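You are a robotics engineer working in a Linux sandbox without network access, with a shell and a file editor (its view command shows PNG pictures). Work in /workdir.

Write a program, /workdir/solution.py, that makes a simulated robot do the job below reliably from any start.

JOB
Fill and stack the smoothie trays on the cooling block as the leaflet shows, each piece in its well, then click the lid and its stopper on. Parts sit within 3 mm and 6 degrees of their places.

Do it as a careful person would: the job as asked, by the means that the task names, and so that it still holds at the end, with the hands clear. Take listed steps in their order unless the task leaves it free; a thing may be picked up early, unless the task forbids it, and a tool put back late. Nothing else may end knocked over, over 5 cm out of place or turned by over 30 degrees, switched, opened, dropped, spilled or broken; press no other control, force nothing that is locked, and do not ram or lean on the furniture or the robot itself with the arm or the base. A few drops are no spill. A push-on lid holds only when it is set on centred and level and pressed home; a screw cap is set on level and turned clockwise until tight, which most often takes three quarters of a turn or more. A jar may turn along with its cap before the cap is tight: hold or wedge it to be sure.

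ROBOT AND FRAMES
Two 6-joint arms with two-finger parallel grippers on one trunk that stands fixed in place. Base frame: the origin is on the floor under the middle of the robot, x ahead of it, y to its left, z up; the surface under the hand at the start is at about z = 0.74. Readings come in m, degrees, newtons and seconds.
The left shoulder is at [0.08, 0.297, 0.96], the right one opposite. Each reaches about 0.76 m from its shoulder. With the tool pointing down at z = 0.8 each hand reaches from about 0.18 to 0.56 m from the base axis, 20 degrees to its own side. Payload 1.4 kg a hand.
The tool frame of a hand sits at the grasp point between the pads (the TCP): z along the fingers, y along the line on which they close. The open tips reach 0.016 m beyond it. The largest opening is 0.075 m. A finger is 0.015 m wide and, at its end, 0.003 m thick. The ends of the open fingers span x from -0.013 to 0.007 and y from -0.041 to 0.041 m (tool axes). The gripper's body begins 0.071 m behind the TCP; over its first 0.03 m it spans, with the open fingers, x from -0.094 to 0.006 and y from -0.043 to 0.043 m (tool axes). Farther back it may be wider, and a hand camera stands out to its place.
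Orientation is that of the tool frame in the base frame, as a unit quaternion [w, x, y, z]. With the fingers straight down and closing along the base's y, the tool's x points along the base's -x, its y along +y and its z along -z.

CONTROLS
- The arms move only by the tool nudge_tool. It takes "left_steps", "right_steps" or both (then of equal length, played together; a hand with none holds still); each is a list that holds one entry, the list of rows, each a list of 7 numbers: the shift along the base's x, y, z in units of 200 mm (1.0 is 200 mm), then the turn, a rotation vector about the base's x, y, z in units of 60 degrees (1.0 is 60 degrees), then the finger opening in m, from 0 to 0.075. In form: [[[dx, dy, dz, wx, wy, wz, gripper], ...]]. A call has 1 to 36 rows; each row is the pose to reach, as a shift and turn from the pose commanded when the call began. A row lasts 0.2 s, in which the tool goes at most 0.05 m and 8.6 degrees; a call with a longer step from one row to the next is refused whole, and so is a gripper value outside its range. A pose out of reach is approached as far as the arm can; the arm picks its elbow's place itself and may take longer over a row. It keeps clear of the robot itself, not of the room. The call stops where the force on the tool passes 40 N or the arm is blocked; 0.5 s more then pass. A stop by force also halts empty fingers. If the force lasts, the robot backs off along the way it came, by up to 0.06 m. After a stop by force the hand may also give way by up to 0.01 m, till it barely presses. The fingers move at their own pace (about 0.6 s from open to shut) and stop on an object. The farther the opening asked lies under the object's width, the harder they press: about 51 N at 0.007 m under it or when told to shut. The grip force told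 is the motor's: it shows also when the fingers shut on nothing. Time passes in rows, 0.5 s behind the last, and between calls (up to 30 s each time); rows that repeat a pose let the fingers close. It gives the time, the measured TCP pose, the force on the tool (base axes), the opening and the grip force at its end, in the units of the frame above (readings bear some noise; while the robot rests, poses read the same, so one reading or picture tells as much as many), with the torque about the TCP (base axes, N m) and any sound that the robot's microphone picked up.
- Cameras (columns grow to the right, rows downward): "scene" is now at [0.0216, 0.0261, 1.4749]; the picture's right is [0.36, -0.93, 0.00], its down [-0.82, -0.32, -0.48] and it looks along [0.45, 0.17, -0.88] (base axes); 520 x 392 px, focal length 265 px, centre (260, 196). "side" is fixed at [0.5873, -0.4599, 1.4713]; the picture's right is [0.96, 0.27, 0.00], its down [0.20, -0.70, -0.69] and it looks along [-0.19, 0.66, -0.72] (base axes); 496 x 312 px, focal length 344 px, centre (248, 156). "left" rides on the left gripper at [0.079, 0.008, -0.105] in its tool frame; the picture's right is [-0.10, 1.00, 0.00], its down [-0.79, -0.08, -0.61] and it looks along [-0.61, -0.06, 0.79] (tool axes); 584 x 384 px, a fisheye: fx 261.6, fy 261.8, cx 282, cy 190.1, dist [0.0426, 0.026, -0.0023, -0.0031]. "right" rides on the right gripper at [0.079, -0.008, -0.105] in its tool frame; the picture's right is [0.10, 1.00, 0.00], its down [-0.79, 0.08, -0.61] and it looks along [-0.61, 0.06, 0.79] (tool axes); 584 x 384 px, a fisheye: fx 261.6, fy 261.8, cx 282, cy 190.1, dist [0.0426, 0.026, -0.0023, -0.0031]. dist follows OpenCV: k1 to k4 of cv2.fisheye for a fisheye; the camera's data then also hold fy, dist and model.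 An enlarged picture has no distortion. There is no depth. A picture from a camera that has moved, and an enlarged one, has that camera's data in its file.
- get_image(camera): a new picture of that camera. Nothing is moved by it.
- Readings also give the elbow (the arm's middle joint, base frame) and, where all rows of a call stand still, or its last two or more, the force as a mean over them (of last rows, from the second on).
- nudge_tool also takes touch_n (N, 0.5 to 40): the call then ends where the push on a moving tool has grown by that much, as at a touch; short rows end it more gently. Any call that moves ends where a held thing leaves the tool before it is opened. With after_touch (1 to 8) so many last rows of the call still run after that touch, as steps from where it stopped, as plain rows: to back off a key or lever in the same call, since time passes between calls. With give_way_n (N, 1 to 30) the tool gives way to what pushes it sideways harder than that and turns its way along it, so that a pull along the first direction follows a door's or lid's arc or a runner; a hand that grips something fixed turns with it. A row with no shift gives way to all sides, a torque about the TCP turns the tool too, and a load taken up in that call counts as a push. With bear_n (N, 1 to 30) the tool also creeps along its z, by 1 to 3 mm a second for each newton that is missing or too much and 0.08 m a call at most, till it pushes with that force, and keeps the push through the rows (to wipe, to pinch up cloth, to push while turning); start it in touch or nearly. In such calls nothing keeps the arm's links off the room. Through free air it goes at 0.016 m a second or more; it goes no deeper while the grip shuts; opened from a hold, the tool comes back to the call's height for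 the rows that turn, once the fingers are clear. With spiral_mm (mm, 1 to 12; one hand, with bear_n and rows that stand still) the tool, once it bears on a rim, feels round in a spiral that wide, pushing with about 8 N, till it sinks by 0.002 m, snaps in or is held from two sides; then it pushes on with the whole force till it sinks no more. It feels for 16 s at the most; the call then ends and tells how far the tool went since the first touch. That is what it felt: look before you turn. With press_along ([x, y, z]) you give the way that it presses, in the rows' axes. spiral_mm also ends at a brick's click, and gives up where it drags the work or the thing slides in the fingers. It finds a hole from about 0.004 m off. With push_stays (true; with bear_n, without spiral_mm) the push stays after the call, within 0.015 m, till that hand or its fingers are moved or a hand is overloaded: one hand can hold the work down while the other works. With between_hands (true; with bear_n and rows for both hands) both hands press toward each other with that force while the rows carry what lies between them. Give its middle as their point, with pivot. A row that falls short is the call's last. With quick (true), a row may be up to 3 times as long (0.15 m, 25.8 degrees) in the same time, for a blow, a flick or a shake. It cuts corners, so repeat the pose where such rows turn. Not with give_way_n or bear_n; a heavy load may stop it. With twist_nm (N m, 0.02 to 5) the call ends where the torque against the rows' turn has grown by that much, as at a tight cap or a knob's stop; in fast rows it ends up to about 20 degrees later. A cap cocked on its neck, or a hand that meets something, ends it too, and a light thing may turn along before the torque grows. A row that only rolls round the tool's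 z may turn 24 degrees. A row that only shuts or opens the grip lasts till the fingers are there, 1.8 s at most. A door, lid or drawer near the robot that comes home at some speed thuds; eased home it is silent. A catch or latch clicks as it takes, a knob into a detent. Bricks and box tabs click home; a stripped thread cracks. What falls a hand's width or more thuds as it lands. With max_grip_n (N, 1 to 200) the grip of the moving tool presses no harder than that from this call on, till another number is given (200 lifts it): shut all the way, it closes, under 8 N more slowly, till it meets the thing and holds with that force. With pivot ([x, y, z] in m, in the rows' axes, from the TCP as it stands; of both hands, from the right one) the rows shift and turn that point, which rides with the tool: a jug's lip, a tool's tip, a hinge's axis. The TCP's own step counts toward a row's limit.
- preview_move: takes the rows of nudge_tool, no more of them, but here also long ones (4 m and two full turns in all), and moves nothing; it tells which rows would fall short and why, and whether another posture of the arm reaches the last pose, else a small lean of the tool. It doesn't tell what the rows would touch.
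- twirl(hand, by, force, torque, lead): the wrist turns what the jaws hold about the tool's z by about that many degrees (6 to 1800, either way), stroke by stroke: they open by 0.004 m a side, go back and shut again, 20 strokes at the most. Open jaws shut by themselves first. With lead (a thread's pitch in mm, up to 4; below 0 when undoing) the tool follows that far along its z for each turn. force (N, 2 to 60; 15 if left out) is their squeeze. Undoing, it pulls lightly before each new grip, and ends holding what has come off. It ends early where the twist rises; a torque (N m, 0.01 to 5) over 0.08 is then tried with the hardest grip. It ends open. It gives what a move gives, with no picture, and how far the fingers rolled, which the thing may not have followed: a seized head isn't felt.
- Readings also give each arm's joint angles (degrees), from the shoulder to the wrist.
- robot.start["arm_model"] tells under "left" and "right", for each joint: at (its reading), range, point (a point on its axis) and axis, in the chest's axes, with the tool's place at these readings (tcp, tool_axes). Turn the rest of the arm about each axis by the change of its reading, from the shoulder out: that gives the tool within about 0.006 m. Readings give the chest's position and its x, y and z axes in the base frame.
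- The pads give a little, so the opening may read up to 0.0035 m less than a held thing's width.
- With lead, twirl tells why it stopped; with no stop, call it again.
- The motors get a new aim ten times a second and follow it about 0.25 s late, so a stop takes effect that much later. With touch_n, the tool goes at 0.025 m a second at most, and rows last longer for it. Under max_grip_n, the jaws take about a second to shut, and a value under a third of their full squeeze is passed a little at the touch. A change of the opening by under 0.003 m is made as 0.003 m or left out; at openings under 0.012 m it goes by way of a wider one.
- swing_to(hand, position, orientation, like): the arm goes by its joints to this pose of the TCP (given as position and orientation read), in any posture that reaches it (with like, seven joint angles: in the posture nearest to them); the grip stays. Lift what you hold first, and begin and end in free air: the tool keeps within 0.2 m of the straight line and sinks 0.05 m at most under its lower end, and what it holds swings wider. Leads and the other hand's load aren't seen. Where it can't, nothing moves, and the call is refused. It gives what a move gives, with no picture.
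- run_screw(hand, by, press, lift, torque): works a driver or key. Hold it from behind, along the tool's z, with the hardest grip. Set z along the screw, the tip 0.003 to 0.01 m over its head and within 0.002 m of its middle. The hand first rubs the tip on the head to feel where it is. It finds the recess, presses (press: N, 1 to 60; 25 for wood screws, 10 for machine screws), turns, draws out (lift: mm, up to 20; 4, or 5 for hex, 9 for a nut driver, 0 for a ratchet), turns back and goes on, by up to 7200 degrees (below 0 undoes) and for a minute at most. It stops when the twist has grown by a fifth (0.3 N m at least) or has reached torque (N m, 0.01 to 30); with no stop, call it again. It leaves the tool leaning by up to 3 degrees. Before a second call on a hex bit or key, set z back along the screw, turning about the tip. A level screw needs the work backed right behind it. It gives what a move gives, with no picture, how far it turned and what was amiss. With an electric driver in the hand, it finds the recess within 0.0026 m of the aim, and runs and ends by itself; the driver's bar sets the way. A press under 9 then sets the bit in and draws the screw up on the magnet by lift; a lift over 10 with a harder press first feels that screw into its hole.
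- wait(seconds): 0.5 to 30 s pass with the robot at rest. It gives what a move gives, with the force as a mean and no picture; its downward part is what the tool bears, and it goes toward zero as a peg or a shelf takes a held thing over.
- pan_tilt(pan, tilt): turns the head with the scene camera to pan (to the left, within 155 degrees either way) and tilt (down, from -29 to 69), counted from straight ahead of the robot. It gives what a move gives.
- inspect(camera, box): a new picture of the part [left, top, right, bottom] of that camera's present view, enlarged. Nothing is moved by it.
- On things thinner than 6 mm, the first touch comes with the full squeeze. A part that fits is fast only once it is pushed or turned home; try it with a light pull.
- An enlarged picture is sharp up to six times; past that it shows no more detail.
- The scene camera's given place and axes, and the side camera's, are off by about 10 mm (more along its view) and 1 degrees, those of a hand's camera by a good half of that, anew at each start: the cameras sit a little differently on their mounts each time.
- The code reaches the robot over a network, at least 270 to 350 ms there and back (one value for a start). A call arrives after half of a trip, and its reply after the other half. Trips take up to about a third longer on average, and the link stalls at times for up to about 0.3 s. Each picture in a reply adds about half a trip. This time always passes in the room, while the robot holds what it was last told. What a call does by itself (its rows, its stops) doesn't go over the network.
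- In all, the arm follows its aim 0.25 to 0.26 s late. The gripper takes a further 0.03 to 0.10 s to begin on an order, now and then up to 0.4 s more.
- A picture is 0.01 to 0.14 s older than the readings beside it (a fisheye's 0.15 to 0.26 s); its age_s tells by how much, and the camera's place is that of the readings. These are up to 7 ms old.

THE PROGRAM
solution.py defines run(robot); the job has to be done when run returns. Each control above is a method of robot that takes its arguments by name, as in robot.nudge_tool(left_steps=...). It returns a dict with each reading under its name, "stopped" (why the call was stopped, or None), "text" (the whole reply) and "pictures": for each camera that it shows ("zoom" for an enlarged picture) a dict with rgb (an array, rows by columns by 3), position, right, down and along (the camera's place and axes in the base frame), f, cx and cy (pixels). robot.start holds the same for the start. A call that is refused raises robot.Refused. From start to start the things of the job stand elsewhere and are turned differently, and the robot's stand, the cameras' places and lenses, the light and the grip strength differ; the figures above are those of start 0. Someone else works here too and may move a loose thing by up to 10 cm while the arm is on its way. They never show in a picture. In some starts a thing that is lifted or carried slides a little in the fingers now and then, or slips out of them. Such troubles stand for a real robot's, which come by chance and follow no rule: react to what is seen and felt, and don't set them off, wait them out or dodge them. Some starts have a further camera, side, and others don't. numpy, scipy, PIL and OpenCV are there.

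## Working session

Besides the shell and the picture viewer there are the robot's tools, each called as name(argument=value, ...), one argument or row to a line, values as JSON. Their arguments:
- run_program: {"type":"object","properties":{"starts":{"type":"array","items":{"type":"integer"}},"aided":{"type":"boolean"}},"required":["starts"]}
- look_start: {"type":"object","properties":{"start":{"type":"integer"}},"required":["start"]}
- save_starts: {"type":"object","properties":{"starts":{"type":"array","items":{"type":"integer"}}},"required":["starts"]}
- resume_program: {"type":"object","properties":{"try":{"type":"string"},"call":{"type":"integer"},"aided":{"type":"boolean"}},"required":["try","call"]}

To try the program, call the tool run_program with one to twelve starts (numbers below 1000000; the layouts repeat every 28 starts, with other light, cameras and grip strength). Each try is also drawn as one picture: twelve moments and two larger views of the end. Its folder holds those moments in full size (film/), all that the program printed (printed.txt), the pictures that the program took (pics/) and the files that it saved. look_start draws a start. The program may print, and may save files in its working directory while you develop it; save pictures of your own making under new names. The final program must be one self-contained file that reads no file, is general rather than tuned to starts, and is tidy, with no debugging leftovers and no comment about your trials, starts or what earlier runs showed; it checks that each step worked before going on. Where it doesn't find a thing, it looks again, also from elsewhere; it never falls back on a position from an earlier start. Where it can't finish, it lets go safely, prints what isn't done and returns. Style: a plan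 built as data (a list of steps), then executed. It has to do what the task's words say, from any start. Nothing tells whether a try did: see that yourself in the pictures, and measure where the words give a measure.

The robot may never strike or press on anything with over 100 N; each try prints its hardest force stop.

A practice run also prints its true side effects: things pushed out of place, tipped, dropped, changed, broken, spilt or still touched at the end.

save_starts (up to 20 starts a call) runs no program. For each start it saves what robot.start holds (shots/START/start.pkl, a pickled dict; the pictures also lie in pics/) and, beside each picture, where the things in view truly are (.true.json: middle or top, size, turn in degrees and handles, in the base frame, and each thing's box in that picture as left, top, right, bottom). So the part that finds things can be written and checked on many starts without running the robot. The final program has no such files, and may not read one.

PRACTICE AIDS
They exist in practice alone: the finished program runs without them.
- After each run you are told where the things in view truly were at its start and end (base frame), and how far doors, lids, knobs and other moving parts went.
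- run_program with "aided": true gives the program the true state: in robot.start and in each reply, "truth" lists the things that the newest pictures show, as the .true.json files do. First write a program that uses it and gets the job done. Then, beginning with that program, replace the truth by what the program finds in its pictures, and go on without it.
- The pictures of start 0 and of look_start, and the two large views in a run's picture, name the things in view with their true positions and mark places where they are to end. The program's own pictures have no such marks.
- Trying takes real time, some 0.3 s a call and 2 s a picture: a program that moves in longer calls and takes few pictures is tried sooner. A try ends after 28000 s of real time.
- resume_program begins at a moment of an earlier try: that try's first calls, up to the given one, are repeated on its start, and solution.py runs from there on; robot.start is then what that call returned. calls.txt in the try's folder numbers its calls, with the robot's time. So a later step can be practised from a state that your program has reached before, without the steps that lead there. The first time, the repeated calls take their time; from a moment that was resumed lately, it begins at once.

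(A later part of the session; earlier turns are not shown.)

```bash
cd /workdir && cat src/a_base.py src/b_parts.py src/e_arm.py
```

```text
"""Fill and stack the smoothie trays on the cooling block, then click the lid and its stopper on.

The head camera finds the parts by fitting their shapes to picture edges. Each arm is calibrated
against those parts with its hand camera, and every grasp and placement is aimed and checked by sight.
Poses are 4x4 matrices; lengths are in metres and angles in radians unless a name says otherwise.
"""
from collections import Counter, namedtuple
from contextlib import suppress
from dataclasses import dataclass, field
from itertools import product

import cv2
import numpy as np
from numpy.linalg import inv, norm
from scipy import ndimage
from scipy.optimize import least_squares
from scipy.spatial.transform import Rotation

DEG = np.pi / 180
X, Y, Z = np.eye(3)


class Setback(Exception):
    """A step did not work out; it may be tried again after a fresh look."""


# ---------------------------------------------------------------- geometry

def rotation(vectors):
    vectors = np.array(vectors, float)
    return Rotation.from_rotvec(vectors.reshape(-1, 3)).as_matrix().reshape(*vectors.shape, 3)


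def rotvec(matrix):
    return Rotation.from_matrix(matrix[..., :3, :3]).as_rotvec()


def frame(position=(0, 0, 0), axes=np.eye(3)):
    pose = np.zeros((*np.broadcast_shapes(np.shape(position)[:-1], np.shape(axes)[:-2]), 4, 4))
    pose[..., :3, :3], pose[..., :3, 3], pose[..., 3, 3] = axes, position, 1
    return pose


def turn(axis, angle):
    return frame(axes=rotation(np.multiply.outer(angle, axis)))


def moved(pose, shift=(0, 0, 0), spin=(0, 0, 0)):
    """The pose shifted, and turned about its own origin, in the outer frame's axes."""
    return frame(pose[..., :3, 3] + shift, rotation(spin) @ pose[..., :3, :3])


def difference(target, pose):
    """The shift and spin that take pose to target."""
    return target[..., :3, 3] - pose[..., :3, 3], rotvec(target @ inv(pose))


def transform(pose, points):
    shift = pose[:3, 3] if pose.ndim == 2 else pose[..., None, :3, 3]
    return np.asarray(points) @ np.swapaxes(pose[..., :3, :3], -1, -2) + shift


def tilt_of(pose):
    return np.arccos(np.clip(np.abs(pose[..., 2, 2]), 0, 1))


def yaw_of(pose):
    return np.arctan2(pose[1, 0], pose[0, 0])


def level(position, yaw=0.0):
    return frame(position, rotation(Z * yaw))


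def unit(vectors):
    return vectors / np.maximum(norm(vectors, axis=-1, keepdims=True), 1e-12)


def circle(radius, z, centre=(0, 0), count=24):
    """Points and outward normals of a level circle."""
    angles = np.arange(count) * 2 * np.pi / count
    normals = np.c_[np.cos(angles), np.sin(angles), np.zeros(count)]
    return normals * radius + [*centre, z], normals


def rectangle(half, corner, z, centre=(0, 0), spacing=0.005):
    """Points and outward normals of the straight sides of a level rectangle with rounded corners."""
    points, normals = [], []
    for normal in (X, Y, -X, -Y):
        along = np.cross(Z, normal)
        length = np.abs(along[:2]) @ half - corner
        for step in np.linspace(-length, length, int(2 * length / spacing) + 1):
            points.append(normal * (np.abs(normal[:2]) @ half) + along * step + [*centre, z])
            normals.append(normal)
    return np.array(points), np.array(normals)


def lathe(profile, count=24):
    return np.vstack([circle(radius, z, count=count)[0] for radius, z in profile])


def box(low, high):
    return np.array(list(product(*zip(low, high))), float)


def tiles(low, high, size=0.04):
    """A box cut into smaller ones, side by side."""
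    xs, ys = (np.linspace(low[k], high[k], int((high[k] - low[k]) / size) + 2) for k in (0, 1))
    return [box((xs[i], ys[j], low[2]), (xs[i + 1], ys[j + 1], high[2]))
            for i, j in product(range(len(xs) - 1), range(len(ys) - 1))]

# ---------------------------------------------------------------- the parts

TABLE_Z = 0.74
BOARD_Z = TABLE_Z + 0.010
RIM_HALF = np.array([0.090, 0.0625])
WALL = 0.003
BLOCK_HEIGHT = 0.030
TRAY_HEIGHT = 0.036
TRAY_PITCH = 0.031
WELL_RIDGE_Z, WELL_FLOOR_Z = -0.0253, -0.029
WELLS = {"middle": (0, 0), "round 1": (-0.052, 0.027), "round 2": (0.052, -0.027),
         "long 1": (0.050, 0.029), "long 2": (-0.050, -0.029)}
LID_HEIGHT = 0.007
KNOB_RADIUS, KNOB_HEIGHT, HOLE_RADIUS = 0.019, 0.014, 0.0062

# Each material lies along a streak in (log R/G, log G/B), counted from the table's colour: end, end, width.
COLOURS = {
    "grey": ((-0.01, 0.01), (0.08, -0.06), 0.05),
    "wood": ((0.16, 0.22), (0.29, 0.48), 0.035),
    "banana": ((0.08, 0.17), (0.14, 0.42), 0.04),
    "nut": ((0.27, 0.22), (0.42, 0.41), 0.04),
    "apricot": ((0.56, 0.48), (0.68, 1.08), 0.08),
    "date": ((0.22, 0.0), (0.46, 0.12), 0.055),
    "pink": ((0.30, -0.13), (0.75, -0.24), 0.08),
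    "yellow": ((0.22, 0.72), (0.33, 1.85), 0.08),
    "green": ((-0.20, 0.20), (-0.67, 0.66), 0.09),
    "blue": ((-0.20, -0.33), (-0.80, -0.62), 0.12),
}


@dataclass(eq=False)
class Shape:
    """A part's look: convex solids seen by their outline, and level edges that are bright on their inner side."""
    colour: str
    radius: float
    solids: list = field(default_factory=list)
    edges: list = field(default_factory=list)
    roughness: float = 0.00018


def inward(edge):
    return edge[0], -edge[1]


def rim_edges():
    return [rectangle(RIM_HALF, 0.008, 0), inward(rectangle(RIM_HALF - WALL, 0.006, 0))]


def well_edges():
    edges = []
    for name, centre in WELLS.items():
        if name.startswith("long"):
            edges += [rectangle((0.0240, 0.0140), 0.006, WELL_RIDGE_Z, centre, 0.007),
                      inward(rectangle((0.0218, 0.0118), 0.004, WELL_RIDGE_Z, centre, 0.007))]
        else:
            edges += [circle(0.0194, WELL_RIDGE_Z, centre, 16), inward(circle(0.0172, WELL_RIDGE_Z, centre, 16))]
    return edges


def mirrored(profile):
    return profile + [(radius, -z) for radius, z in profile if z]


OBLONG = np.array([(x, size * side * y, size * z) for side in (1, -1)
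                   for size, x in mirrored([(1, 0), (0.96, 0.006), (0.82, 0.0146), (0.39, 0.020)])
                   for y, z in mirrored([(0.010, 0.0005), (0.0072, 0.0055), (0.003, 0.008)])])
SHAPES = {
    "block": Shape("blue", 0.11, edges=rim_edges()),
    "yellow tray": Shape("yellow", 0.11, edges=rim_edges() + well_edges()),
    "green tray": Shape("green", 0.11, edges=rim_edges() + well_edges()),
    "pink tray": Shape("pink", 0.11, edges=rim_edges() + well_edges()),
    "lid": Shape("grey", 0.11, edges=[rectangle(RIM_HALF, 0.008, 0, spacing=0.003), circle(KNOB_RADIUS, KNOB_HEIGHT - 0.001),
                                      inward(circle(HOLE_RADIUS, KNOB_HEIGHT - 0.0008))]),
    "banana": Shape("banana", 0.018, [lathe(mirrored([(0.0149, 0.0077), (0.0132, 0.010)]))],
                    [circle(0.0148, 0.0077, count=40), circle(0.0132, 0.010, count=60)], 0.0004),
    "apricot": Shape("apricot", 0.017, [lathe(mirrored([(0.0152, 0.001), (0.0145, 0.0038), (0.011, 0.008)]))], [], 0.0003),
    "date": Shape("date", 0.021, [OBLONG], [], 0.0003),
    "nut": Shape("nut", 0.021, [OBLONG], [], 0.0003),
    "stopper": Shape("blue", 0.016, [lathe([(0.0108, 0), (0.0108, 0.0032), (0.0071, 0.0052)]),
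                                     lathe([(0.0071, 0.003), (0.0068, 0.015), (0.006, 0.0157)])]),
}
TRAYS = ("yellow tray", "green tray", "pink tray")
PIECES = ("banana", "apricot", "date", "nut")
SMALL = (*PIECES, "stopper")
ROUND = ("banana", "apricot", "stopper")
TOPPLED = 48 * DEG


def tray_body(height, floor_z):
    (long, short), body = RIM_HALF, tiles((*-RIM_HALF, -height), (*RIM_HALF, floor_z))
    walls = tiles((-long, short - WALL, floor_z), (long, short, 0)) + tiles((long - WALL, -short, floor_z), (long, short, 0))
    return body + walls + [wall * [-1, -1, 1] for wall in walls]


# The room that each part takes up, as convex solids.
BODIES = {
    **{kind: SHAPES[kind].solids for kind in PIECES},
    **{kind: tray_body(TRAY_HEIGHT, WELL_FLOOR_Z) for kind in TRAYS},
    "block": tray_body(BLOCK_HEIGHT, -0.0055),
    "lid": tiles((*-RIM_HALF, -LID_HEIGHT), (*RIM_HALF, 0)) + [lathe([(KNOB_RADIUS, 0), (KNOB_RADIUS, KNOB_HEIGHT)])],
    "stopper": SHAPES["stopper"].solids + [lathe([(0.005, -0.0085), (0.006, 0)])],
    "holder": [lathe([(0.011, -0.004), (0.011, 0.004)])],
}

# Cross-sections of a finger in the tool frame: z, least x, greatest x, inner and outer face beyond the pad.
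FINGER = np.array([(0.016, -0.0054, 0.0060, 0.0, 0.00275), (-0.0118, -0.0298, 0.0065, 0.00016, 0.0074),
                   (-0.044, -0.058, 0.0070, 0.00036, 0.0204), (-0.058, -0.092, 0.0070, 0.0004, 0.027)])
TIPS = np.array([0, 0, 0.016])
WIDEST = 0.075
PALM = box((-0.094, -0.047, -0.087), (0.007, 0.047, -0.054))


def finger_solids(gap, sections=FINGER):
    rings = [[(x, gap / 2 + y, z) for x in (low, high) for y in faces] for z, low, high, *faces in sections]
    return [np.vstack(pair) * [1, side, 1] for pair in zip(rings, rings[1:]) for side in (1, -1)]




# ---------------------------------------------------------------- the surroundings

BOARD_HALF = np.array([0.164, 0.144])
USUAL_TOP = {"block": TABLE_Z + BLOCK_HEIGHT, "lid": BOARD_Z + LID_HEIGHT, **dict.fromkeys(TRAYS, BOARD_Z + TRAY_HEIGHT)}
FLOOR_Z = {"block": -0.0055, **dict.fromkeys(TRAYS, WELL_FLOOR_Z), "lid": 0.0}
RISE = {"block": 0.0, **dict.fromkeys(TRAYS, TRAY_PITCH), "lid": 0.004}
FOOT = {**dict.fromkeys(TRAYS, 0.005), "lid": 0.003, "stopper": 0.0085}
HEAD_POSES = [(18, 58), (-25, 55), (50, 55)]

# The plate that carries the arms, and the leaflet that leans back behind the board (from the board's middle).
PLATE_EDGE = 0.16
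PLATE = box((-0.2, -0.42, TABLE_Z), (PLATE_EDGE, 0.42, 0.87))
LEAFLET = [box((0.185 + 0.54 * z, 0.05, z), (0.2 + 0.54 * z, 0.49, z + 0.02)) for z in np.arange(0, 0.3, 0.02)]

# ---------------------------------------------------------------- cameras and arms

class Camera:
    """Takes enlarged pictures of given places."""

    def __init__(self, robot, name):
        self.robot, self.name, self.lens = robot, name, robot.start["pictures"][name]
        self.fisheye, self.cast = self.lens.get("model") == "fisheye", np.array([-0.055, 0.04])

    def pixels(self, local):
        lens, off_axis = self.lens, norm(local[:, :2], axis=1, keepdims=True) + 1e-9
        angle = np.arctan2(off_axis, local[:, 2:]).clip(0, 1.4)
        if self.fisheye:
            radius = angle * (1 + sum(k * angle ** (2 * n + 2) for n, k in enumerate(lens["dist"])))
        else:
            radius = np.tan(angle)
        return local[:, :2] / off_axis * radius * lens["f"] + [lens["cx"], lens["cy"]]

    def enlarge(self, pose, box):
        return View(self.robot.inspect(camera=self.name, box=[int(v) for v in box])["pictures"]["zoom"], pose, self.cast)

    def look(self, pose, points):
        """A picture that shows some points; of a fisheye's field only the middle enlarges well."""
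        size = np.array(self.lens["rgb"].shape[1::-1])
        span = np.minimum(size, size.min() - 8) if self.fisheye else size
        low, high = (size - span) / 2, (size + span) / 2
        pixels = self.pixels(transform(inv(pose), points)).clip(low, high)
        half = np.clip((np.ptp(pixels, axis=0) / span).max(), size[0] / span[0] / 6, 1) * span / 2
        middle = np.clip((pixels.min(0) + pixels.max(0)) / 2, low + half, high - half)
        return self.enlarge(pose, [*(middle - half), *(middle + half)])


class Arm:
    """One arm: moves in joint space against the joints' friction, and knows where its hand and camera are."""

    DROOP = np.array([0, -0.18, -0.12, 0, 0, 0]) * DEG
    BACKLASH = np.array([0.18, 0.09, 0, 0, 0.08, 0.05]) * DEG
    STIFFNESS = np.array([80, 80, 80, 10, 10, 10])
    PARKED = {"left": np.array([110, 5, 100, 75, 0, 0]) * DEG, "right": np.array([-100, 5, 100, 75, 0, 0]) * DEG}

    def __init__(self, robot, side):
        self.robot, self.side, self.camera = robot, side, Camera(robot, side)
        self.links, self.clicked = np.zeros(6), False
        self.read(robot.start)
        self.aim, self.anchored, self.opening = self.motors, False, WIDEST
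        self.calibration = Calibration(ARM_BASES[side], inv(self.reading) @ camera_pose(self.camera.lens))

    def read(self, reply):
        w, *xyz = reply[f"{self.side}_orientation"]
        self.reading = frame(reply[f"{self.side}_position"], Rotation.from_quat([*xyz, w]).as_matrix())
        angles, mirror = reply[f"{self.side}_joint angles"], 1 if self.side == "left" else -1
        self.motors = np.array([-mirror * angles[0], angles[1], angles[3], angles[4],
                                mirror * (angles[5] - 90), -mirror * angles[6]]) * DEG
        self.links = np.clip(self.links, self.motors - self.BACKLASH, self.motors + self.BACKLASH)
        self.gap, self.grip_force = reply[f"{self.side}_finger_gap"], reply[f"{self.side}_finger_force"]
        self.clicked |= any(sound in str(reply.get("heard")) for sound in ("snap", "click"))
        return reply

    @staticmethod
    def friction(joints):
        """How far each joint's aim has to lead it; the shoulder's share grows with its load."""
        load = np.sin(joints[..., SHOULDER, None]).clip(0) * (np.arange(6) == SHOULDER)
        return (np.array([0.34, 0.75, 0.80, 0.73, 0.72, 0.69]) + 1.0 * load) * DEG

    @property
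    def tool(self):
        return self.calibration.tool(self.links)

    def look(self, points):
        view = self.camera.look(self.calibration.camera(self.links), points)
        fingers = view.cover(finger_solids(self.gap) + [PALM], self.tool)
        view.hidden = ndimage.binary_dilation(fingers, iterations=int(0.0008 * view.scale(self.tool[:3, 3])) + 2)
        return view

    def find_mount(self):
        """Find where the camera sits on the hand from the outline of the fingers."""
        view = self.camera.enlarge(self.calibration.mount, (182, 90, 382, 290))
        fingers = Shape("dark", 0.05, finger_solids(self.gap, FINGER[:3]), roughness=0.00025)
        found = fit([view], fingers, np.eye(4), freedom(0.005, 0.6, 0.6), 0.016)
        self.calibration.mount = inv(found.pose) @ self.calibration.mount
        return found.support

    def anchor(self):
        """Command the present pose outright, so that the commanded pose is known again."""
        pose = frame(ARM_BASES[self.side]) @ forward(self.motors)
        x, y, z, w = Rotation.from_matrix(pose[:3, :3]).as_quat().tolist()
        reply = self.robot.swing_to(hand=self.side, position=pose[:3, 3].tolist(), orientation=[w, x, y, z])
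        self.aim, self.anchored = self.motors, not reply["stopped"]
        self.read(reply)

    def back_off(self):
        """After a stop, lift the hand off whatever it met and anchor it anew."""
        inward = unit((ARM_BASES[self.side] - self.reading[:3, 3]) * [1, 1, 0])
        for shift in (0.025 * Z, 0.025 * (Z + inward), 0.025 * (Z - inward)):
            if not self.anchored:
                self.nudge(np.outer([0.3, 0.7, 1, 1], shift), np.zeros((4, 3)))
                with suppress(self.robot.Refused):
                    self.anchor()

    def nudge(self, shifts, spins, **options):
        rows = np.c_[np.divide(shifts, 0.2), np.divide(spins, 60 * DEG), [self.opening] * len(shifts)]
        return self.read(self.robot.nudge_tool(**{f"{self.side}_steps": [rows.tolist()]}, **options))

    def send(self, aims, hold=4, **options):
        """Command a run of joint aims, split into rows of allowed length, and let the arm come to rest."""
        rows = [self.aim]
        for aim in np.clip(aims, LOWEST - SPARE, HIGHEST + SPARE):
            shift, spin = difference(forward(aim), forward(rows[-1]))
            rows += list(np.linspace(rows[-1], aim, int(max(norm(shift) / 0.048, norm(spin) / (8.3 * DEG))) + 2)[1:])
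        rows = np.array(rows[1:] + rows[-1:] * hold)
        for first in range(0, len(rows), 36):
            batch = rows[first:first + 36]
            reply = self.nudge(*difference(forward(batch), forward(self.aim)), **options)
            self.aim = batch[-1]
            if reply["stopped"] or "out of reach" in reply["text"]:
                self.anchored = False
                raise Setback(f"the {self.side} arm did not get there: {reply['stopped'] or 'out of reach'}")
        return reply

    def rest(self, hold=1, **options):
        """Aim every joint at where it stands, so that it neither pushes nor creeps."""
        return self.send([self.motors + self.DROOP], hold, **options)

    def follow(self, path, **options):
        """Run through joint waypoints, each joint led by its friction and the slower wrist joints a row ahead."""
        path = np.vstack([self.motors, path])
        ahead = np.vstack([path[1:], path[-1]])
        heading = ahead - np.vstack([path[0], path[:-1]])
        aims = np.hstack([path[:, :WRIST], ahead[:, WRIST:]])
        lead = self.friction(path) * np.tanh(heading / (0.03 * DEG))
        lead[:2, SHOULDER] *= 1.3
        return self.send(aims + self.DROOP + lead, **options)

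    def without_shoulder(self, joints, target, point, lever):
        """Joint angles that bring a point of the tool to its target while the shoulder, which moves in jerks, stays."""
        joints, free = joints.copy(), np.arange(6) != SHOULDER
        for _ in range(3):
            poses = self.calibration.tool(joints + 1e-5 * np.eye(7, 6, -1))
            errors = np.hstack(difference(poses @ frame(point), target @ frame(point))) * [1, 1, 1, lever, lever, lever]
            joints[free] -= np.linalg.lstsq((errors[1:] - errors[0])[free].T / 1e-5, errors[0], rcond=None)[0]
        return joints.clip(LOWEST - SPARE + DEG, HIGHEST + SPARE - DEG)

    def settle(self, target, point, tolerance, lever=0.02, rounds=8):
        """Creep, joint by joint, until a point of the tool is within tolerance of its target. Returns the miss."""
        lead = self.friction(self.motors)
        for attempt in range(rounds + 1):
            wanted = self.without_shoulder(self.links, target, point, lever)
            poses = self.calibration.tool(np.vstack([self.links + np.diag(wanted - self.links), wanted]))
            shifts, spins = difference(poses @ frame(point), self.tool @ frame(point))
            *misses, miss = np.hypot(norm(shifts * [1, 1, 0.6], axis=1), lever * norm(spins, axis=1))
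            if miss < tolerance or attempt == rounds:
                return miss
            way = np.sign(wanted - self.links) * (np.array(misses) >= min(0.55 * tolerance, max(misses)))
            goal = np.where(way, wanted + way * self.BACKLASH, self.motors)
            shares = np.linspace(0, 1, int(miss / 0.0015) + 2)[1:, None]
            shares = np.where(np.arange(6) < WRIST, shares, np.minimum(shares + shares[0], 1))
            self.send(self.motors + shares * (goal - self.motors) + way * lead + self.DROOP)
            lead = np.clip(lead + 0.35 * way * (goal - self.motors), 0, 3 * self.friction(goal))

    def glide(self, path, pace, **options):
        """Follow a fine path at the given metres per row, starting and ending gently."""
        path = np.vstack([self.motors, path])
        shifts, spins = difference(forward(path[1:]), forward(path[:-1]))
        rows = np.r_[0, np.cumsum(np.maximum(norm(shifts, axis=1) / pace, norm(spins, axis=1) / (7 * DEG)) + 1e-9)]
        count = int(rows[-1] + 2.5)
        speeds = np.minimum(np.minimum(np.arange(count), np.arange(count)[::-1]) * 0.4 + 0.3, 1)
        marks = np.cumsum(speeds) / speeds.sum() * rows[-1]
        return self.follow(np.transpose([np.interp(marks, rows, angles) for angles in path.T]), **options)

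    def rise(self, height):
        """Lift the fingertips straight up by a little."""
        self.glide([self.without_shoulder(self.motors, moved(self.tool, height * Z), TIPS, 0.02)], 0.004, hold=1)

    def poise(self, target, point, height):
        """Go to a height over the target, with the shoulder already where the target needs it."""
        joints = self.without_shoulder(self.calibration.joints(target), moved(target, height * Z), point, 0.02)
        self.glide([joints], 0.007)

    def levers(self, point):
        """How far a point of the tool sinks for each radian of each joint."""
        heights = (forward(self.motors + 1e-5 * np.eye(7, 6, -1)) @ frame(point))[:, 2, 3]
        return (heights[0] - heights[1:]) / 1e-5

    def shoulder_turn(self, point, depth):
        """The turn of the shoulder alone that lets a point of the tool down by some depth."""
        return depth / self.levers(point)[SHOULDER] * (np.arange(6) == SHOULDER)

    def dip(self, point, depth):
        """Sink on the shoulder's arc, which leaves the hand's aim as it is, to rest lightly on what lies at that depth."""
        start = self.motors + self.DROOP + self.friction(self.motors) * (np.arange(6) == SHOULDER)
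        self.send(np.linspace(start, start + self.shoulder_turn(point, depth + 0.006), 7), hold=2)

    def press(self, point):
        """Push straight down through a point of the tool, harder and harder, till something clicks; then ease off."""
        easy, yielding = self.motors + self.DROOP, self.levers(point) / self.STIFFNESS
        for force in (8, 14, 20, 26, 32, 37):
            if not self.clicked:
                self.send(np.linspace(self.aim, easy + force * yielding, 5)[1:])
        self.send(np.linspace(self.aim, easy, 7)[1:], hold=2)

    def open(self, opening):
        self.opening = float(np.clip(opening, 0, WIDEST))
        self.send([self.aim], hold=3)

    def shut(self, force):
        self.opening = 0.0
        self.send([self.aim], hold=9, max_grip_n=force)
```

```bash
cd /workdir && cat src/h_skills.py src/y_steps.py
```

```text
# ---------------------------------------------------------------- handling

HOVER = 0.04
SEEKING = np.vstack([0 * X, 0 * X, around(0, 0.001)[[0, 6, 3, 9]], around(0, 0.0018)[[1, 7, 4, 10]]])
SIGHTING_ERROR = np.diag(freedom(0.0008, 0.2, 0.2) ** 2)


class Worker:
    """The two arms and the head, and what they can do together."""

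    def __init__(self, robot):
        self.robot = robot
        self.arms = [Arm(robot, side) for side in ARM_BASES]
        self.room = Room(robot)
        self.ready, self.held, self.step = False, None, None
        self.tried, self.misses, self.clicked = [], 0, set()

    def get_ready(self):
        for arm in self.arms:
            arm.anchor()
            arm.glide(np.linspace(arm.motors, arm.PARKED[arm.side], 20), 0.042)
            arm.find_mount()
        self.room.survey_flats()
        self.room.level_camera()
        self.survey()
        for arm in self.arms:
            self.calibrate(arm)
            self.park(arm)
        self.ready = True

    def survey(self):
        """Clear the head's view and look over the table, or with a full hand only at the stack."""
        if self.held:
            self.stand_by()
            self.room.follow_stack()
        else:
            for arm in self.arms:
                self.park(arm)
            self.room.survey_flats()
            self.room.survey_small()

    def travel(self, arm, goal, terrain, load=(), clearance=0.018, **options):
        """Go to some joint angles: straight up, over all that is in the way, and straight down."""
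        points = np.vstack([hand_points(arm.gap), hand_points(max(arm.opening, arm.gap)), *load])
        line = np.linspace(arm.motors, goal, int(np.abs(goal - arm.motors).max() / DEG) + 2)
        lift = np.zeros(len(line))
        for _ in range(3):
            lift += (terrain.lift_needed(arm.calibration.tool(raised(line, lift)), points) + clearance).clip(0)
            lift = np.minimum(np.maximum.accumulate(lift), np.maximum.accumulate(lift[::-1])[::-1])
        lift = ndimage.uniform_filter1d(ndimage.maximum_filter1d(lift, 17), 15, mode="nearest")
        path = [raised(line[0], np.linspace(0, lift[0], 8)), raised(line, lift), raised(goal, np.linspace(lift[-1], 0, 8))]
        arm.glide(np.vstack(path), np.r_[[0.018] * 8, [0.04] * len(line), [0.018] * 8], **options)

    def park(self, arm):
        if np.abs(arm.motors - arm.PARKED[arm.side]).max() > 15 * DEG:
            self.travel(arm, arm.PARKED[arm.side], Terrain(self.room), hold=1)

    def vantage(self, arm, place, roll):
        """Joint angles from which the hand camera sees a place well, with the wrist rolled about so."""
        offset = place - ARM_BASES[arm.side]
        azimuth, distance = np.arctan2(offset[1], offset[0]), norm(offset[:2])
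        lean, back, rolls = np.array(list(product(np.arange(0, 55, 5) * DEG, np.arange(0, 0.35, 0.02), (roll, roll / 2)))).T
        poses = level(place, azimuth) @ frame(np.outer(-back, X) + 0.095 * Z) @ turn(Y, np.pi - lean) @ turn(Z, rolls)
        joints = arm.calibration.joints(poses)
        seen = (inv(poses @ arm.calibration.mount) @ [*place, 1])[:, :3]
        off_axis = np.arccos(unit(seen) @ unit(np.array([0, -0.25, 1])))
        return joints[np.argmin(5 * norm(seen, axis=1) + 2 * off_axis ** 2 + 0.3 * lean + 0.3 * np.abs(rolls - roll)
                                + 100 * (joint_margin(joints) < 2 * DEG))]

    def calibrate(self, arm):
        """Learn an arm's errors by looking from several sides at parts that the head has measured."""
        tour = {"left": [("pink tray", 20), ("yellow tray", 70), ("green tray", -70), ("lid", -40), ("lid", 60)],
                "right": [("lid", -70), ("lid", 0), ("lid", 70)]}[arm.side]
        terrain, cast_known = Terrain(self.room), False
        for kind, roll in tour:
            for thing in self.room.all(kind):
                self.travel(arm, self.vantage(arm, thing.place, roll * DEG), terrain, clearance=0.05)
                view = arm.look(around(thing.place, 0.14))
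                if not cast_known:
                    view.cast = arm.camera.cast = cast_like(view, self.room.overview)
                    cast_known = True
                found = Fit(thing.pose, 0, None)
                for shift in (0 * X, *around(0, 0.025)[::2]):
                    if found.support < 0.55:
                        again = fit([view], SHAPES[kind], moved(thing.pose, shift), freedom(0.02, 5, 5), 0.025)
                        found = max(found, again, key=lambda entry: entry.support)
                if found.support > 0.4:
                    arm.calibration.learn(arm.links, inv(view.pose) @ found.pose, thing.pose, SIGHTING_ERROR + 9 * found.covariance)

    def stand_by(self):
        """Take the held thing to the side of the stack."""
        grasp, arm = self.held, self.held.arm
        aside = self.room.top.place - ARM_BASES[arm.side]
        joints = np.array([0, 33, 85, 62, 0, 0]) * DEG
        joints[AZIMUTH] = np.arctan2(aside[1], aside[0]) + (42 if arm.side == "left" else -42) * DEG
        joints[ROLL] = arm.motors[ROLL]
        terrain, points = Terrain(self.room), np.vstack([hand_points(arm.gap), grasp.load])
        lift = terrain.lift_needed(arm.calibration.tool(joints), points) + 0.025
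        self.travel(arm, raised(joints, max(lift, 0)), terrain, [grasp.load])

    def sight(self, arm, thing, other_views=()):
        """A resting thing's pose as the arm's own camera sees it."""
        shape = SHAPES[thing.kind]
        view = arm.look(around(thing.place, shape.radius + 0.024))
        if thing.kind in SMALL:
            place = spotted(view, thing)
            if place is None:
                raise Setback(f"the {thing.kind} is no longer where it was")
            if norm(place - thing.place) > 0.006:
                thing.pose = frame(place, thing.pose[:3, :3])
            found = resting_pose([view, *other_views], thing, self.room.floors(thing.place), 0.008)
        else:
            found = fit([view], shape, thing.pose, freedom(0.004, 0.7, 1), 0.008)
        if found.support < 0.35:
            raise Setback(f"the {thing.kind} does not look as it did")
        return self.room.top_up(found.pose) if thing.kind in PIECES else found.pose

    def check_hold(self):
        """Measure with the hand camera how the held thing lies in the fingers."""
        grasp, arm, kind = self.held, self.held.arm, self.held.thing.kind
        view = arm.look(around(transform(arm.tool, grasp.point), SHAPES[kind].radius + 0.015))
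        view.pose = inv(arm.tool) @ view.pose
        loose = np.r_[0.002, 0.0007, 0.001, np.array([4, 6, 6]) * DEG] if kind in SMALL else freedom(0.006, 4, 4)
        found = fit([view], SHAPES[kind], inv(grasp.hold), loose, 0.006 if kind in SMALL else 0.012)
        if found.support < 0.3:
            raise Setback(f"the {kind} is not in the hand as it should be")
        grasp.hold = inv(found.pose)

    def watch_hold(self):
        """Measure with the head where the held tray or lid is, which also takes up what the arm is off by."""
        grasp, thing = self.held, self.held.thing
        expected = grasp.arm.tool @ inv(grasp.hold)
        view = self.room.look(around(expected[:3, 3] - 0.015 * Z, 0.125))
        found = fit([view], SHAPES[thing.kind], expected, freedom(0.003, 1, 1.5, 0.002), 0.008)
        if found.support > 0.25:
            grasp.hold = inv(found.pose) @ grasp.arm.tool
        return view, grasp.arm.tool @ inv(grasp.hold)

    def terrain_around(self, thing):
        return Terrain(self.room, thing if thing.kind in SMALL else None)

    def choose(self, things, seat):
        """The handiest grasp on any of some things."""
        grasps = []
        for thing in sorted(things, key=lambda thing: norm(thing.place - self.room.top.place)):
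            terrain, tries = self.terrain_around(thing), sum(norm(pose[:3, 3] - thing.place) < 0.03 for pose in self.tried)
            for arm in self.arms:
                grasps.append(best_grasp(arm, terrain, thing, seat, self.tried))
                grasps[-1].cost += 2 * tries
                if grasps[-1].cost < 2.5:
                    return grasps[-1]
        best = min(grasps, key=lambda grasp: grasp.cost)
        if not np.isfinite(best.cost):
            raise Setback(f"no {best.thing.kind} is within reach")
        return best

    def approach(self, grasp, seat):
        """Hover over a thing and look at it again from close by, till the grasp planned from there holds good."""
        arm, thing = grasp.arm, grasp.thing
        head_views = [self.room.look(around(thing.place, 0.03))] if thing.kind in SMALL else []
        head_views = [view for view in head_views if spotted(view, thing) is not None]
        for _ in range(3):
            planned, arm.opening = grasp.pose, grasp.opening
            self.travel(arm, raised(arm.calibration.joints(planned), HOVER), Terrain(self.room))
            thing.pose = self.sight(arm, thing, head_views)
            grasp = best_grasp(arm, self.terrain_around(thing), thing, seat, self.tried, planned)
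            shift, spin = difference(grasp.pose, planned)
            if not np.isfinite(grasp.cost):
                raise Setback(f"the {thing.kind} is out of reach")
            if norm(shift) < 0.012 and norm(spin) < 20 * DEG:
                return grasp
        raise Setback(f"no steady grasp was found for the {thing.kind}")

    def pick(self, grasp, seat):
        try:
            grasp = self.approach(grasp, seat)
        finally:
            self.tried.append(grasp.pose)
        arm, thing, grip = grasp.arm, grasp.thing, GRIPS[grasp.thing.kind]
        arm.poise(grasp.pose, grip.point, 0.019)
        arm.settle(moved(grasp.pose, 0.017 * Z), grip.point, 0.0025, rounds=3)
        if arm.settle(grasp.pose, grip.point, 0.001, rounds=5) > 0.004:
            arm.rise(0.02)
            raise Setback(f"the fingers did not get round the {thing.kind}")
        arm.shut(grip.force)
        if abs(arm.gap + 0.0015 - grasp.width) > (0.0022 if thing.kind in TRAYS else 0.005):
            arm.open(grasp.opening)
            arm.rise(0.02)
            raise Setback(f"the fingers did not close on the {thing.kind}")
        self.held, arm.clicked = grasp, False
        self.room.things.remove(thing)
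        arm.rise(0.02)
        self.check_hold()

    def carry(self, goals, costs=0):
        """Take the held thing to just over the handiest of some goal poses, and return that one."""
        grasp, arm, terrain = self.held, self.held.arm, Terrain(self.room)
        costs = costs + pose_costs(arm, terrain, goals @ grasp.hold, grasp.opening)
        if costs.min() > BLOCKED_COST:
            grasp.direct = grasp.thing.kind not in PIECES
            raise Setback(f"the {grasp.thing.kind} can't be put down as it is held")
        goal = goals[costs.argmin()]
        self.travel(arm, raised(arm.calibration.joints(goal @ grasp.hold), HOVER), terrain, [grasp.load])
        return goal

    def lower(self, goal, height, tolerance, rounds=5):
        """Creep until the held thing is at a height over its goal. Returns the miss."""
        grasp = self.held
        lever = 0.02 if grasp.thing.kind in SMALL else 0.07
        return grasp.arm.settle(moved(goal @ grasp.hold, height * Z), grasp.point, tolerance, lever, rounds)

    def drop_in(self, goal):
        """Line the held thing's foot up just over its opening and let it down, aiming differently after each miss."""
        grasp, arm, foot, air = self.held, self.held.arm, FOOT[self.held.thing.kind], 0.0025
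        entry = arm.calibration.joints(moved(goal @ grasp.hold, foot * Z + SEEKING[self.misses % len(SEEKING)]))
        self.misses += 1
        self.lower(arm.calibration.tool(entry - arm.shoulder_turn(grasp.point, air)) @ inv(grasp.hold), 0, 0.0006, rounds=7)
        arm.dip(grasp.point, air + min(foot, 0.005))

    def release(self):
        grasp, self.held = self.held, None
        self.room.things.append(Thing(grasp.thing.kind, grasp.arm.tool @ inv(grasp.hold)))
        grasp.arm.open(grasp.opening)
        grasp.arm.rise(0.018)

    def set_down(self):
        """Put a small part where the left arm can take it well, and anything else back where it was."""
        grasp, thing = self.held, self.held.thing
        if thing.kind in SMALL:
            goal = self.carry(*relay_poses(grasp, Terrain(self.room), self.room.table_edge))
            self.room.half_righted.append((goal[:3, 3], np.cross(goal[:3, :3] @ np.cross(thing.pose[2, :3], Z), Z)))
        else:
            goal = self.carry(thing.pose[None])
        grasp.arm.poise(goal @ grasp.hold, grasp.point, 0.012)
        self.lower(goal, 0.002, 0.0015, rounds=3)
        self.release()

    def aim(self, seat):
        """A seat's pose as the holding hand's camera sees it."""
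        top, arm = self.room.top, self.held.arm
        seen = inv(arm.calibration.camera(arm.links)) @ self.sight(arm, top)
        arm.calibration.learn(arm.links, seen, top.pose, 2 * SIGHTING_ERROR)
        self.check_hold()
        return arm.calibration.camera(arm.links) @ seen @ inv(top.pose) @ seat

    def fill(self, seat):
        """Lay the held piece into its well."""
        grasp, goal = self.held, self.aim(seat)
        grasp.arm.poise(goal @ grasp.hold, grasp.point, 0.013)
        self.lower(goal, 0.007, 0.002, rounds=3)
        self.lower(self.aim(seat), 0.0025, 0.0008)
        self.release()

    def nest(self, seat):
        """Lower the held tray or lid into the rim below it."""
        grasp, top = self.held, self.room.top
        self.check_hold()
        view, pose = self.watch_hold()
        view.hidden = view.cover([np.vstack(BODIES[grasp.thing.kind])], pose)
        below = fit([view], SHAPES[top.kind], top.pose, freedom(0.003, 0.1, 1, 0.0003), 0.004)
        if below.support < 0.2 or norm(difference(below.pose, top.pose)[0]) > 0.005:
            raise Setback(f"the {top.kind} is no longer where it was")
        for _ in range(3):
            grasp.arm.poise(seat @ grasp.hold, grasp.point, 0.017)
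            self.lower(seat, 0.011, 0.002, rounds=3)
            self.watch_hold()
            self.drop_in(seat)
            if nested(Thing(grasp.thing.kind, self.watch_hold()[1]), top) or grasp.arm.clicked:
                return
            grasp.arm.rise(0.015)
        raise Setback(f"the {grasp.thing.kind} did not drop into the {top.kind}")

    def stack(self, seat):
        self.nest(seat)
        self.release()

    def click_home(self):
        """Press the held part down, and let go of it once it has clicked."""
        grasp, kind = self.held, self.held.thing.kind
        grasp.arm.press(grasp.point)
        if not grasp.arm.clicked:
            grasp.arm.rise(0.015)
            raise Setback(f"the {kind} did not click")
        self.clicked.add(kind)
        self.release()

    def close(self, seat):
        self.nest(seat)
        self.click_home()

    def plug(self, seat):
        """Put the held stopper's peg into the lid's hole and press it home."""
        grasp, goal = self.held, self.aim(seat)
        grasp.arm.poise(goal @ grasp.hold, grasp.point, 0.02)
        self.lower(goal, 0.014, 0.002, rounds=3)
        self.drop_in(self.aim(seat))
        goal = self.aim(seat)
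        peg = transform(inv(goal) @ grasp.arm.tool @ inv(grasp.hold), -FOOT["stopper"] * Z)
        if peg[2] > -0.0007 and norm(peg[:2]) > 0.0015:
            grasp.arm.rise(0.015)
            raise Setback("the stopper missed its hole")
        self.click_home()

    def recover(self):
        """After a setback: get the arms in hand again, and see whether the held thing is still there."""
        grasp = self.held
        if grasp and grasp.arm.clicked:
            self.clicked.add(grasp.thing.kind)
            grasp.arm.open(grasp.opening)
            self.held = None
        for arm in self.arms:
            arm.back_off()
        if self.held:
            grasp.arm.rest(hold=5)
            if grasp.arm.gap < max(0.3 * grasp.width, grasp.width - 0.008):
                self.held = None

    def leave(self):
        """Put down what is held, if need be where it is, and take the hands away."""
        for action in (self.set_down, self.release):
            with suppress(Setback, self.robot.Refused):
                self.recover()
                if self.held:
                    action()
        for arm in self.arms:
            with suppress(Setback, self.robot.Refused):
                self.park(arm)

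    def is_done(self, step, was_done):
        room = self.room
        if step.action != "fill":
            return step.part in (room.stacked if step.action == "stack" else self.clicked)
        if step.onto != room.top.kind:
            return step.onto in room.stacked
        if any(room.on_stack(flat) for flat in room.all(*RISE) if flat is not room.top):
            return was_done
        return room.sits(step.part, seat_of(step, room.top.pose), 1.4 if was_done else 1.0)

    def search(self, kind):
        """Look for a missing part with the head turned other ways, then with the hand cameras behind the stack."""
        room, found = self.room, self.room.search(kind)
        for arm, way in product(self.arms, around(0, 0.13)[::3]) if kind in SMALL else ():
            if not found:
                place = (room.top.place + way) * [1, 1, 0] + BOARD_Z * Z
                self.survey()
                self.travel(arm, raised(self.vantage(arm, place, 0), 0.13), Terrain(room))
                found = [thing for thing in room.find_small(arm.look(around(place, 0.15))) if thing.kind == kind and thing.support > SURE]
        room.things = distinct(found + room.things)
        return [thing for thing in found if thing in room.things]

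    def fetch(self, plan, todo):
        """Pick up the part for the next step, but before that any piece that lies astray on the stack."""
        room, top = self.room, self.room.top
        seats = {step: seat_of(step, top.pose) for step in plan if step.onto == top.kind}
        taken = [seat[:3, 3] for step, seat in seats.items() if step not in todo]
        loose = [thing for thing in room.things if thing.kind not in PIECES or all(norm(thing.place - place) > 0.012 for place in taken)]
        strays = [thing for thing in loose if thing.kind in PIECES and room.on_stack(thing) and thing.support > SURE]
        if strays:
            things = strays[:1]
            self.step = min((step for step in seats if step in todo and step.part == things[0].kind),
                            key=lambda step: norm(seats[step][:3, 3] - things[0].place), default=None)
        else:
            self.step, kind = todo[0], todo[0].part
            spare = [thing for thing in loose if thing.kind == kind][:sum(step.part == kind for step in todo)]
            things = [thing for thing in spare if thing.support > SURE] or self.search(kind) or [thing for thing in spare if thing in room.things]
            if not things:
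                raise Setback(f"no {kind} is in sight")
        self.pick(self.choose(things, seats.get(self.step)), seats.get(self.step))

    def attempt(self, plan, todo):
        """One try at getting on with the steps that are still to do."""
        if not self.held:
            self.fetch(plan, todo)
        if self.held.direct:
            seats = turned_copies(self.step.part, seat_of(self.step, self.room.top.pose))
            getattr(self, self.step.action)(self.carry(seats))
        else:
            self.set_down()

# ---------------------------------------------------------------- the plan

# What the leaflet shows in each tray's wells, from the bottom tray up.
FILLINGS = {
    "yellow tray": {"long 1": "date", "long 2": "date", "middle": "banana", "round 1": "banana", "round 2": "banana"},
    "green tray": {"long 1": "nut", "long 2": "nut", "middle": "apricot", "round 1": "banana", "round 2": "banana"},
    "pink tray": {"long 1": "date", "long 2": "date", "middle": "banana", "round 1": "apricot", "round 2": "apricot"},
}


TRIES = 9


def make_plan():
    plan, below = [], "block"
    for tray, filling in FILLINGS.items():
        plan += [Step("stack", tray, below, None)] + [Step("fill", piece, tray, well) for well, piece in filling.items()]
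        below = tray
    return plan + [Step("close", "lid", below, None), Step("plug", "stopper", "lid", None)]


def describe(step):
    return f"{step.part} in the {step.onto} ({step.well})" if step.well else f"{step.part} on the {step.onto}"


def carry_out(worker, plan):
    """Work through the plan, looking before every try at what is done. Returns the steps that are left."""
    todo, tries = plan, Counter()
    while todo and tries[todo[0]] <= TRIES:
        try:
            worker.recover()
            if not worker.ready:
                worker.get_ready()
            worker.survey()
            if not worker.held:
                todo = [step for step in plan if not worker.is_done(step, step not in todo)]
            if todo and not tries[todo[0]]:
                worker.tried, worker.misses = [], 0
            if todo and tries[todo[0]] < TRIES:
                worker.attempt(plan, todo)
        except (Setback, worker.robot.Refused) as setback:
            print(f"{describe(todo[0])}: {setback}")
        tries.update(todo[:1])
    return todo


def run(robot):
    worker = Worker(robot)
    left = carry_out(worker, make_plan())
    worker.leave()
    print("Not done: " + "; ".join(map(describe, left)) if left else "All steps are done.")
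```

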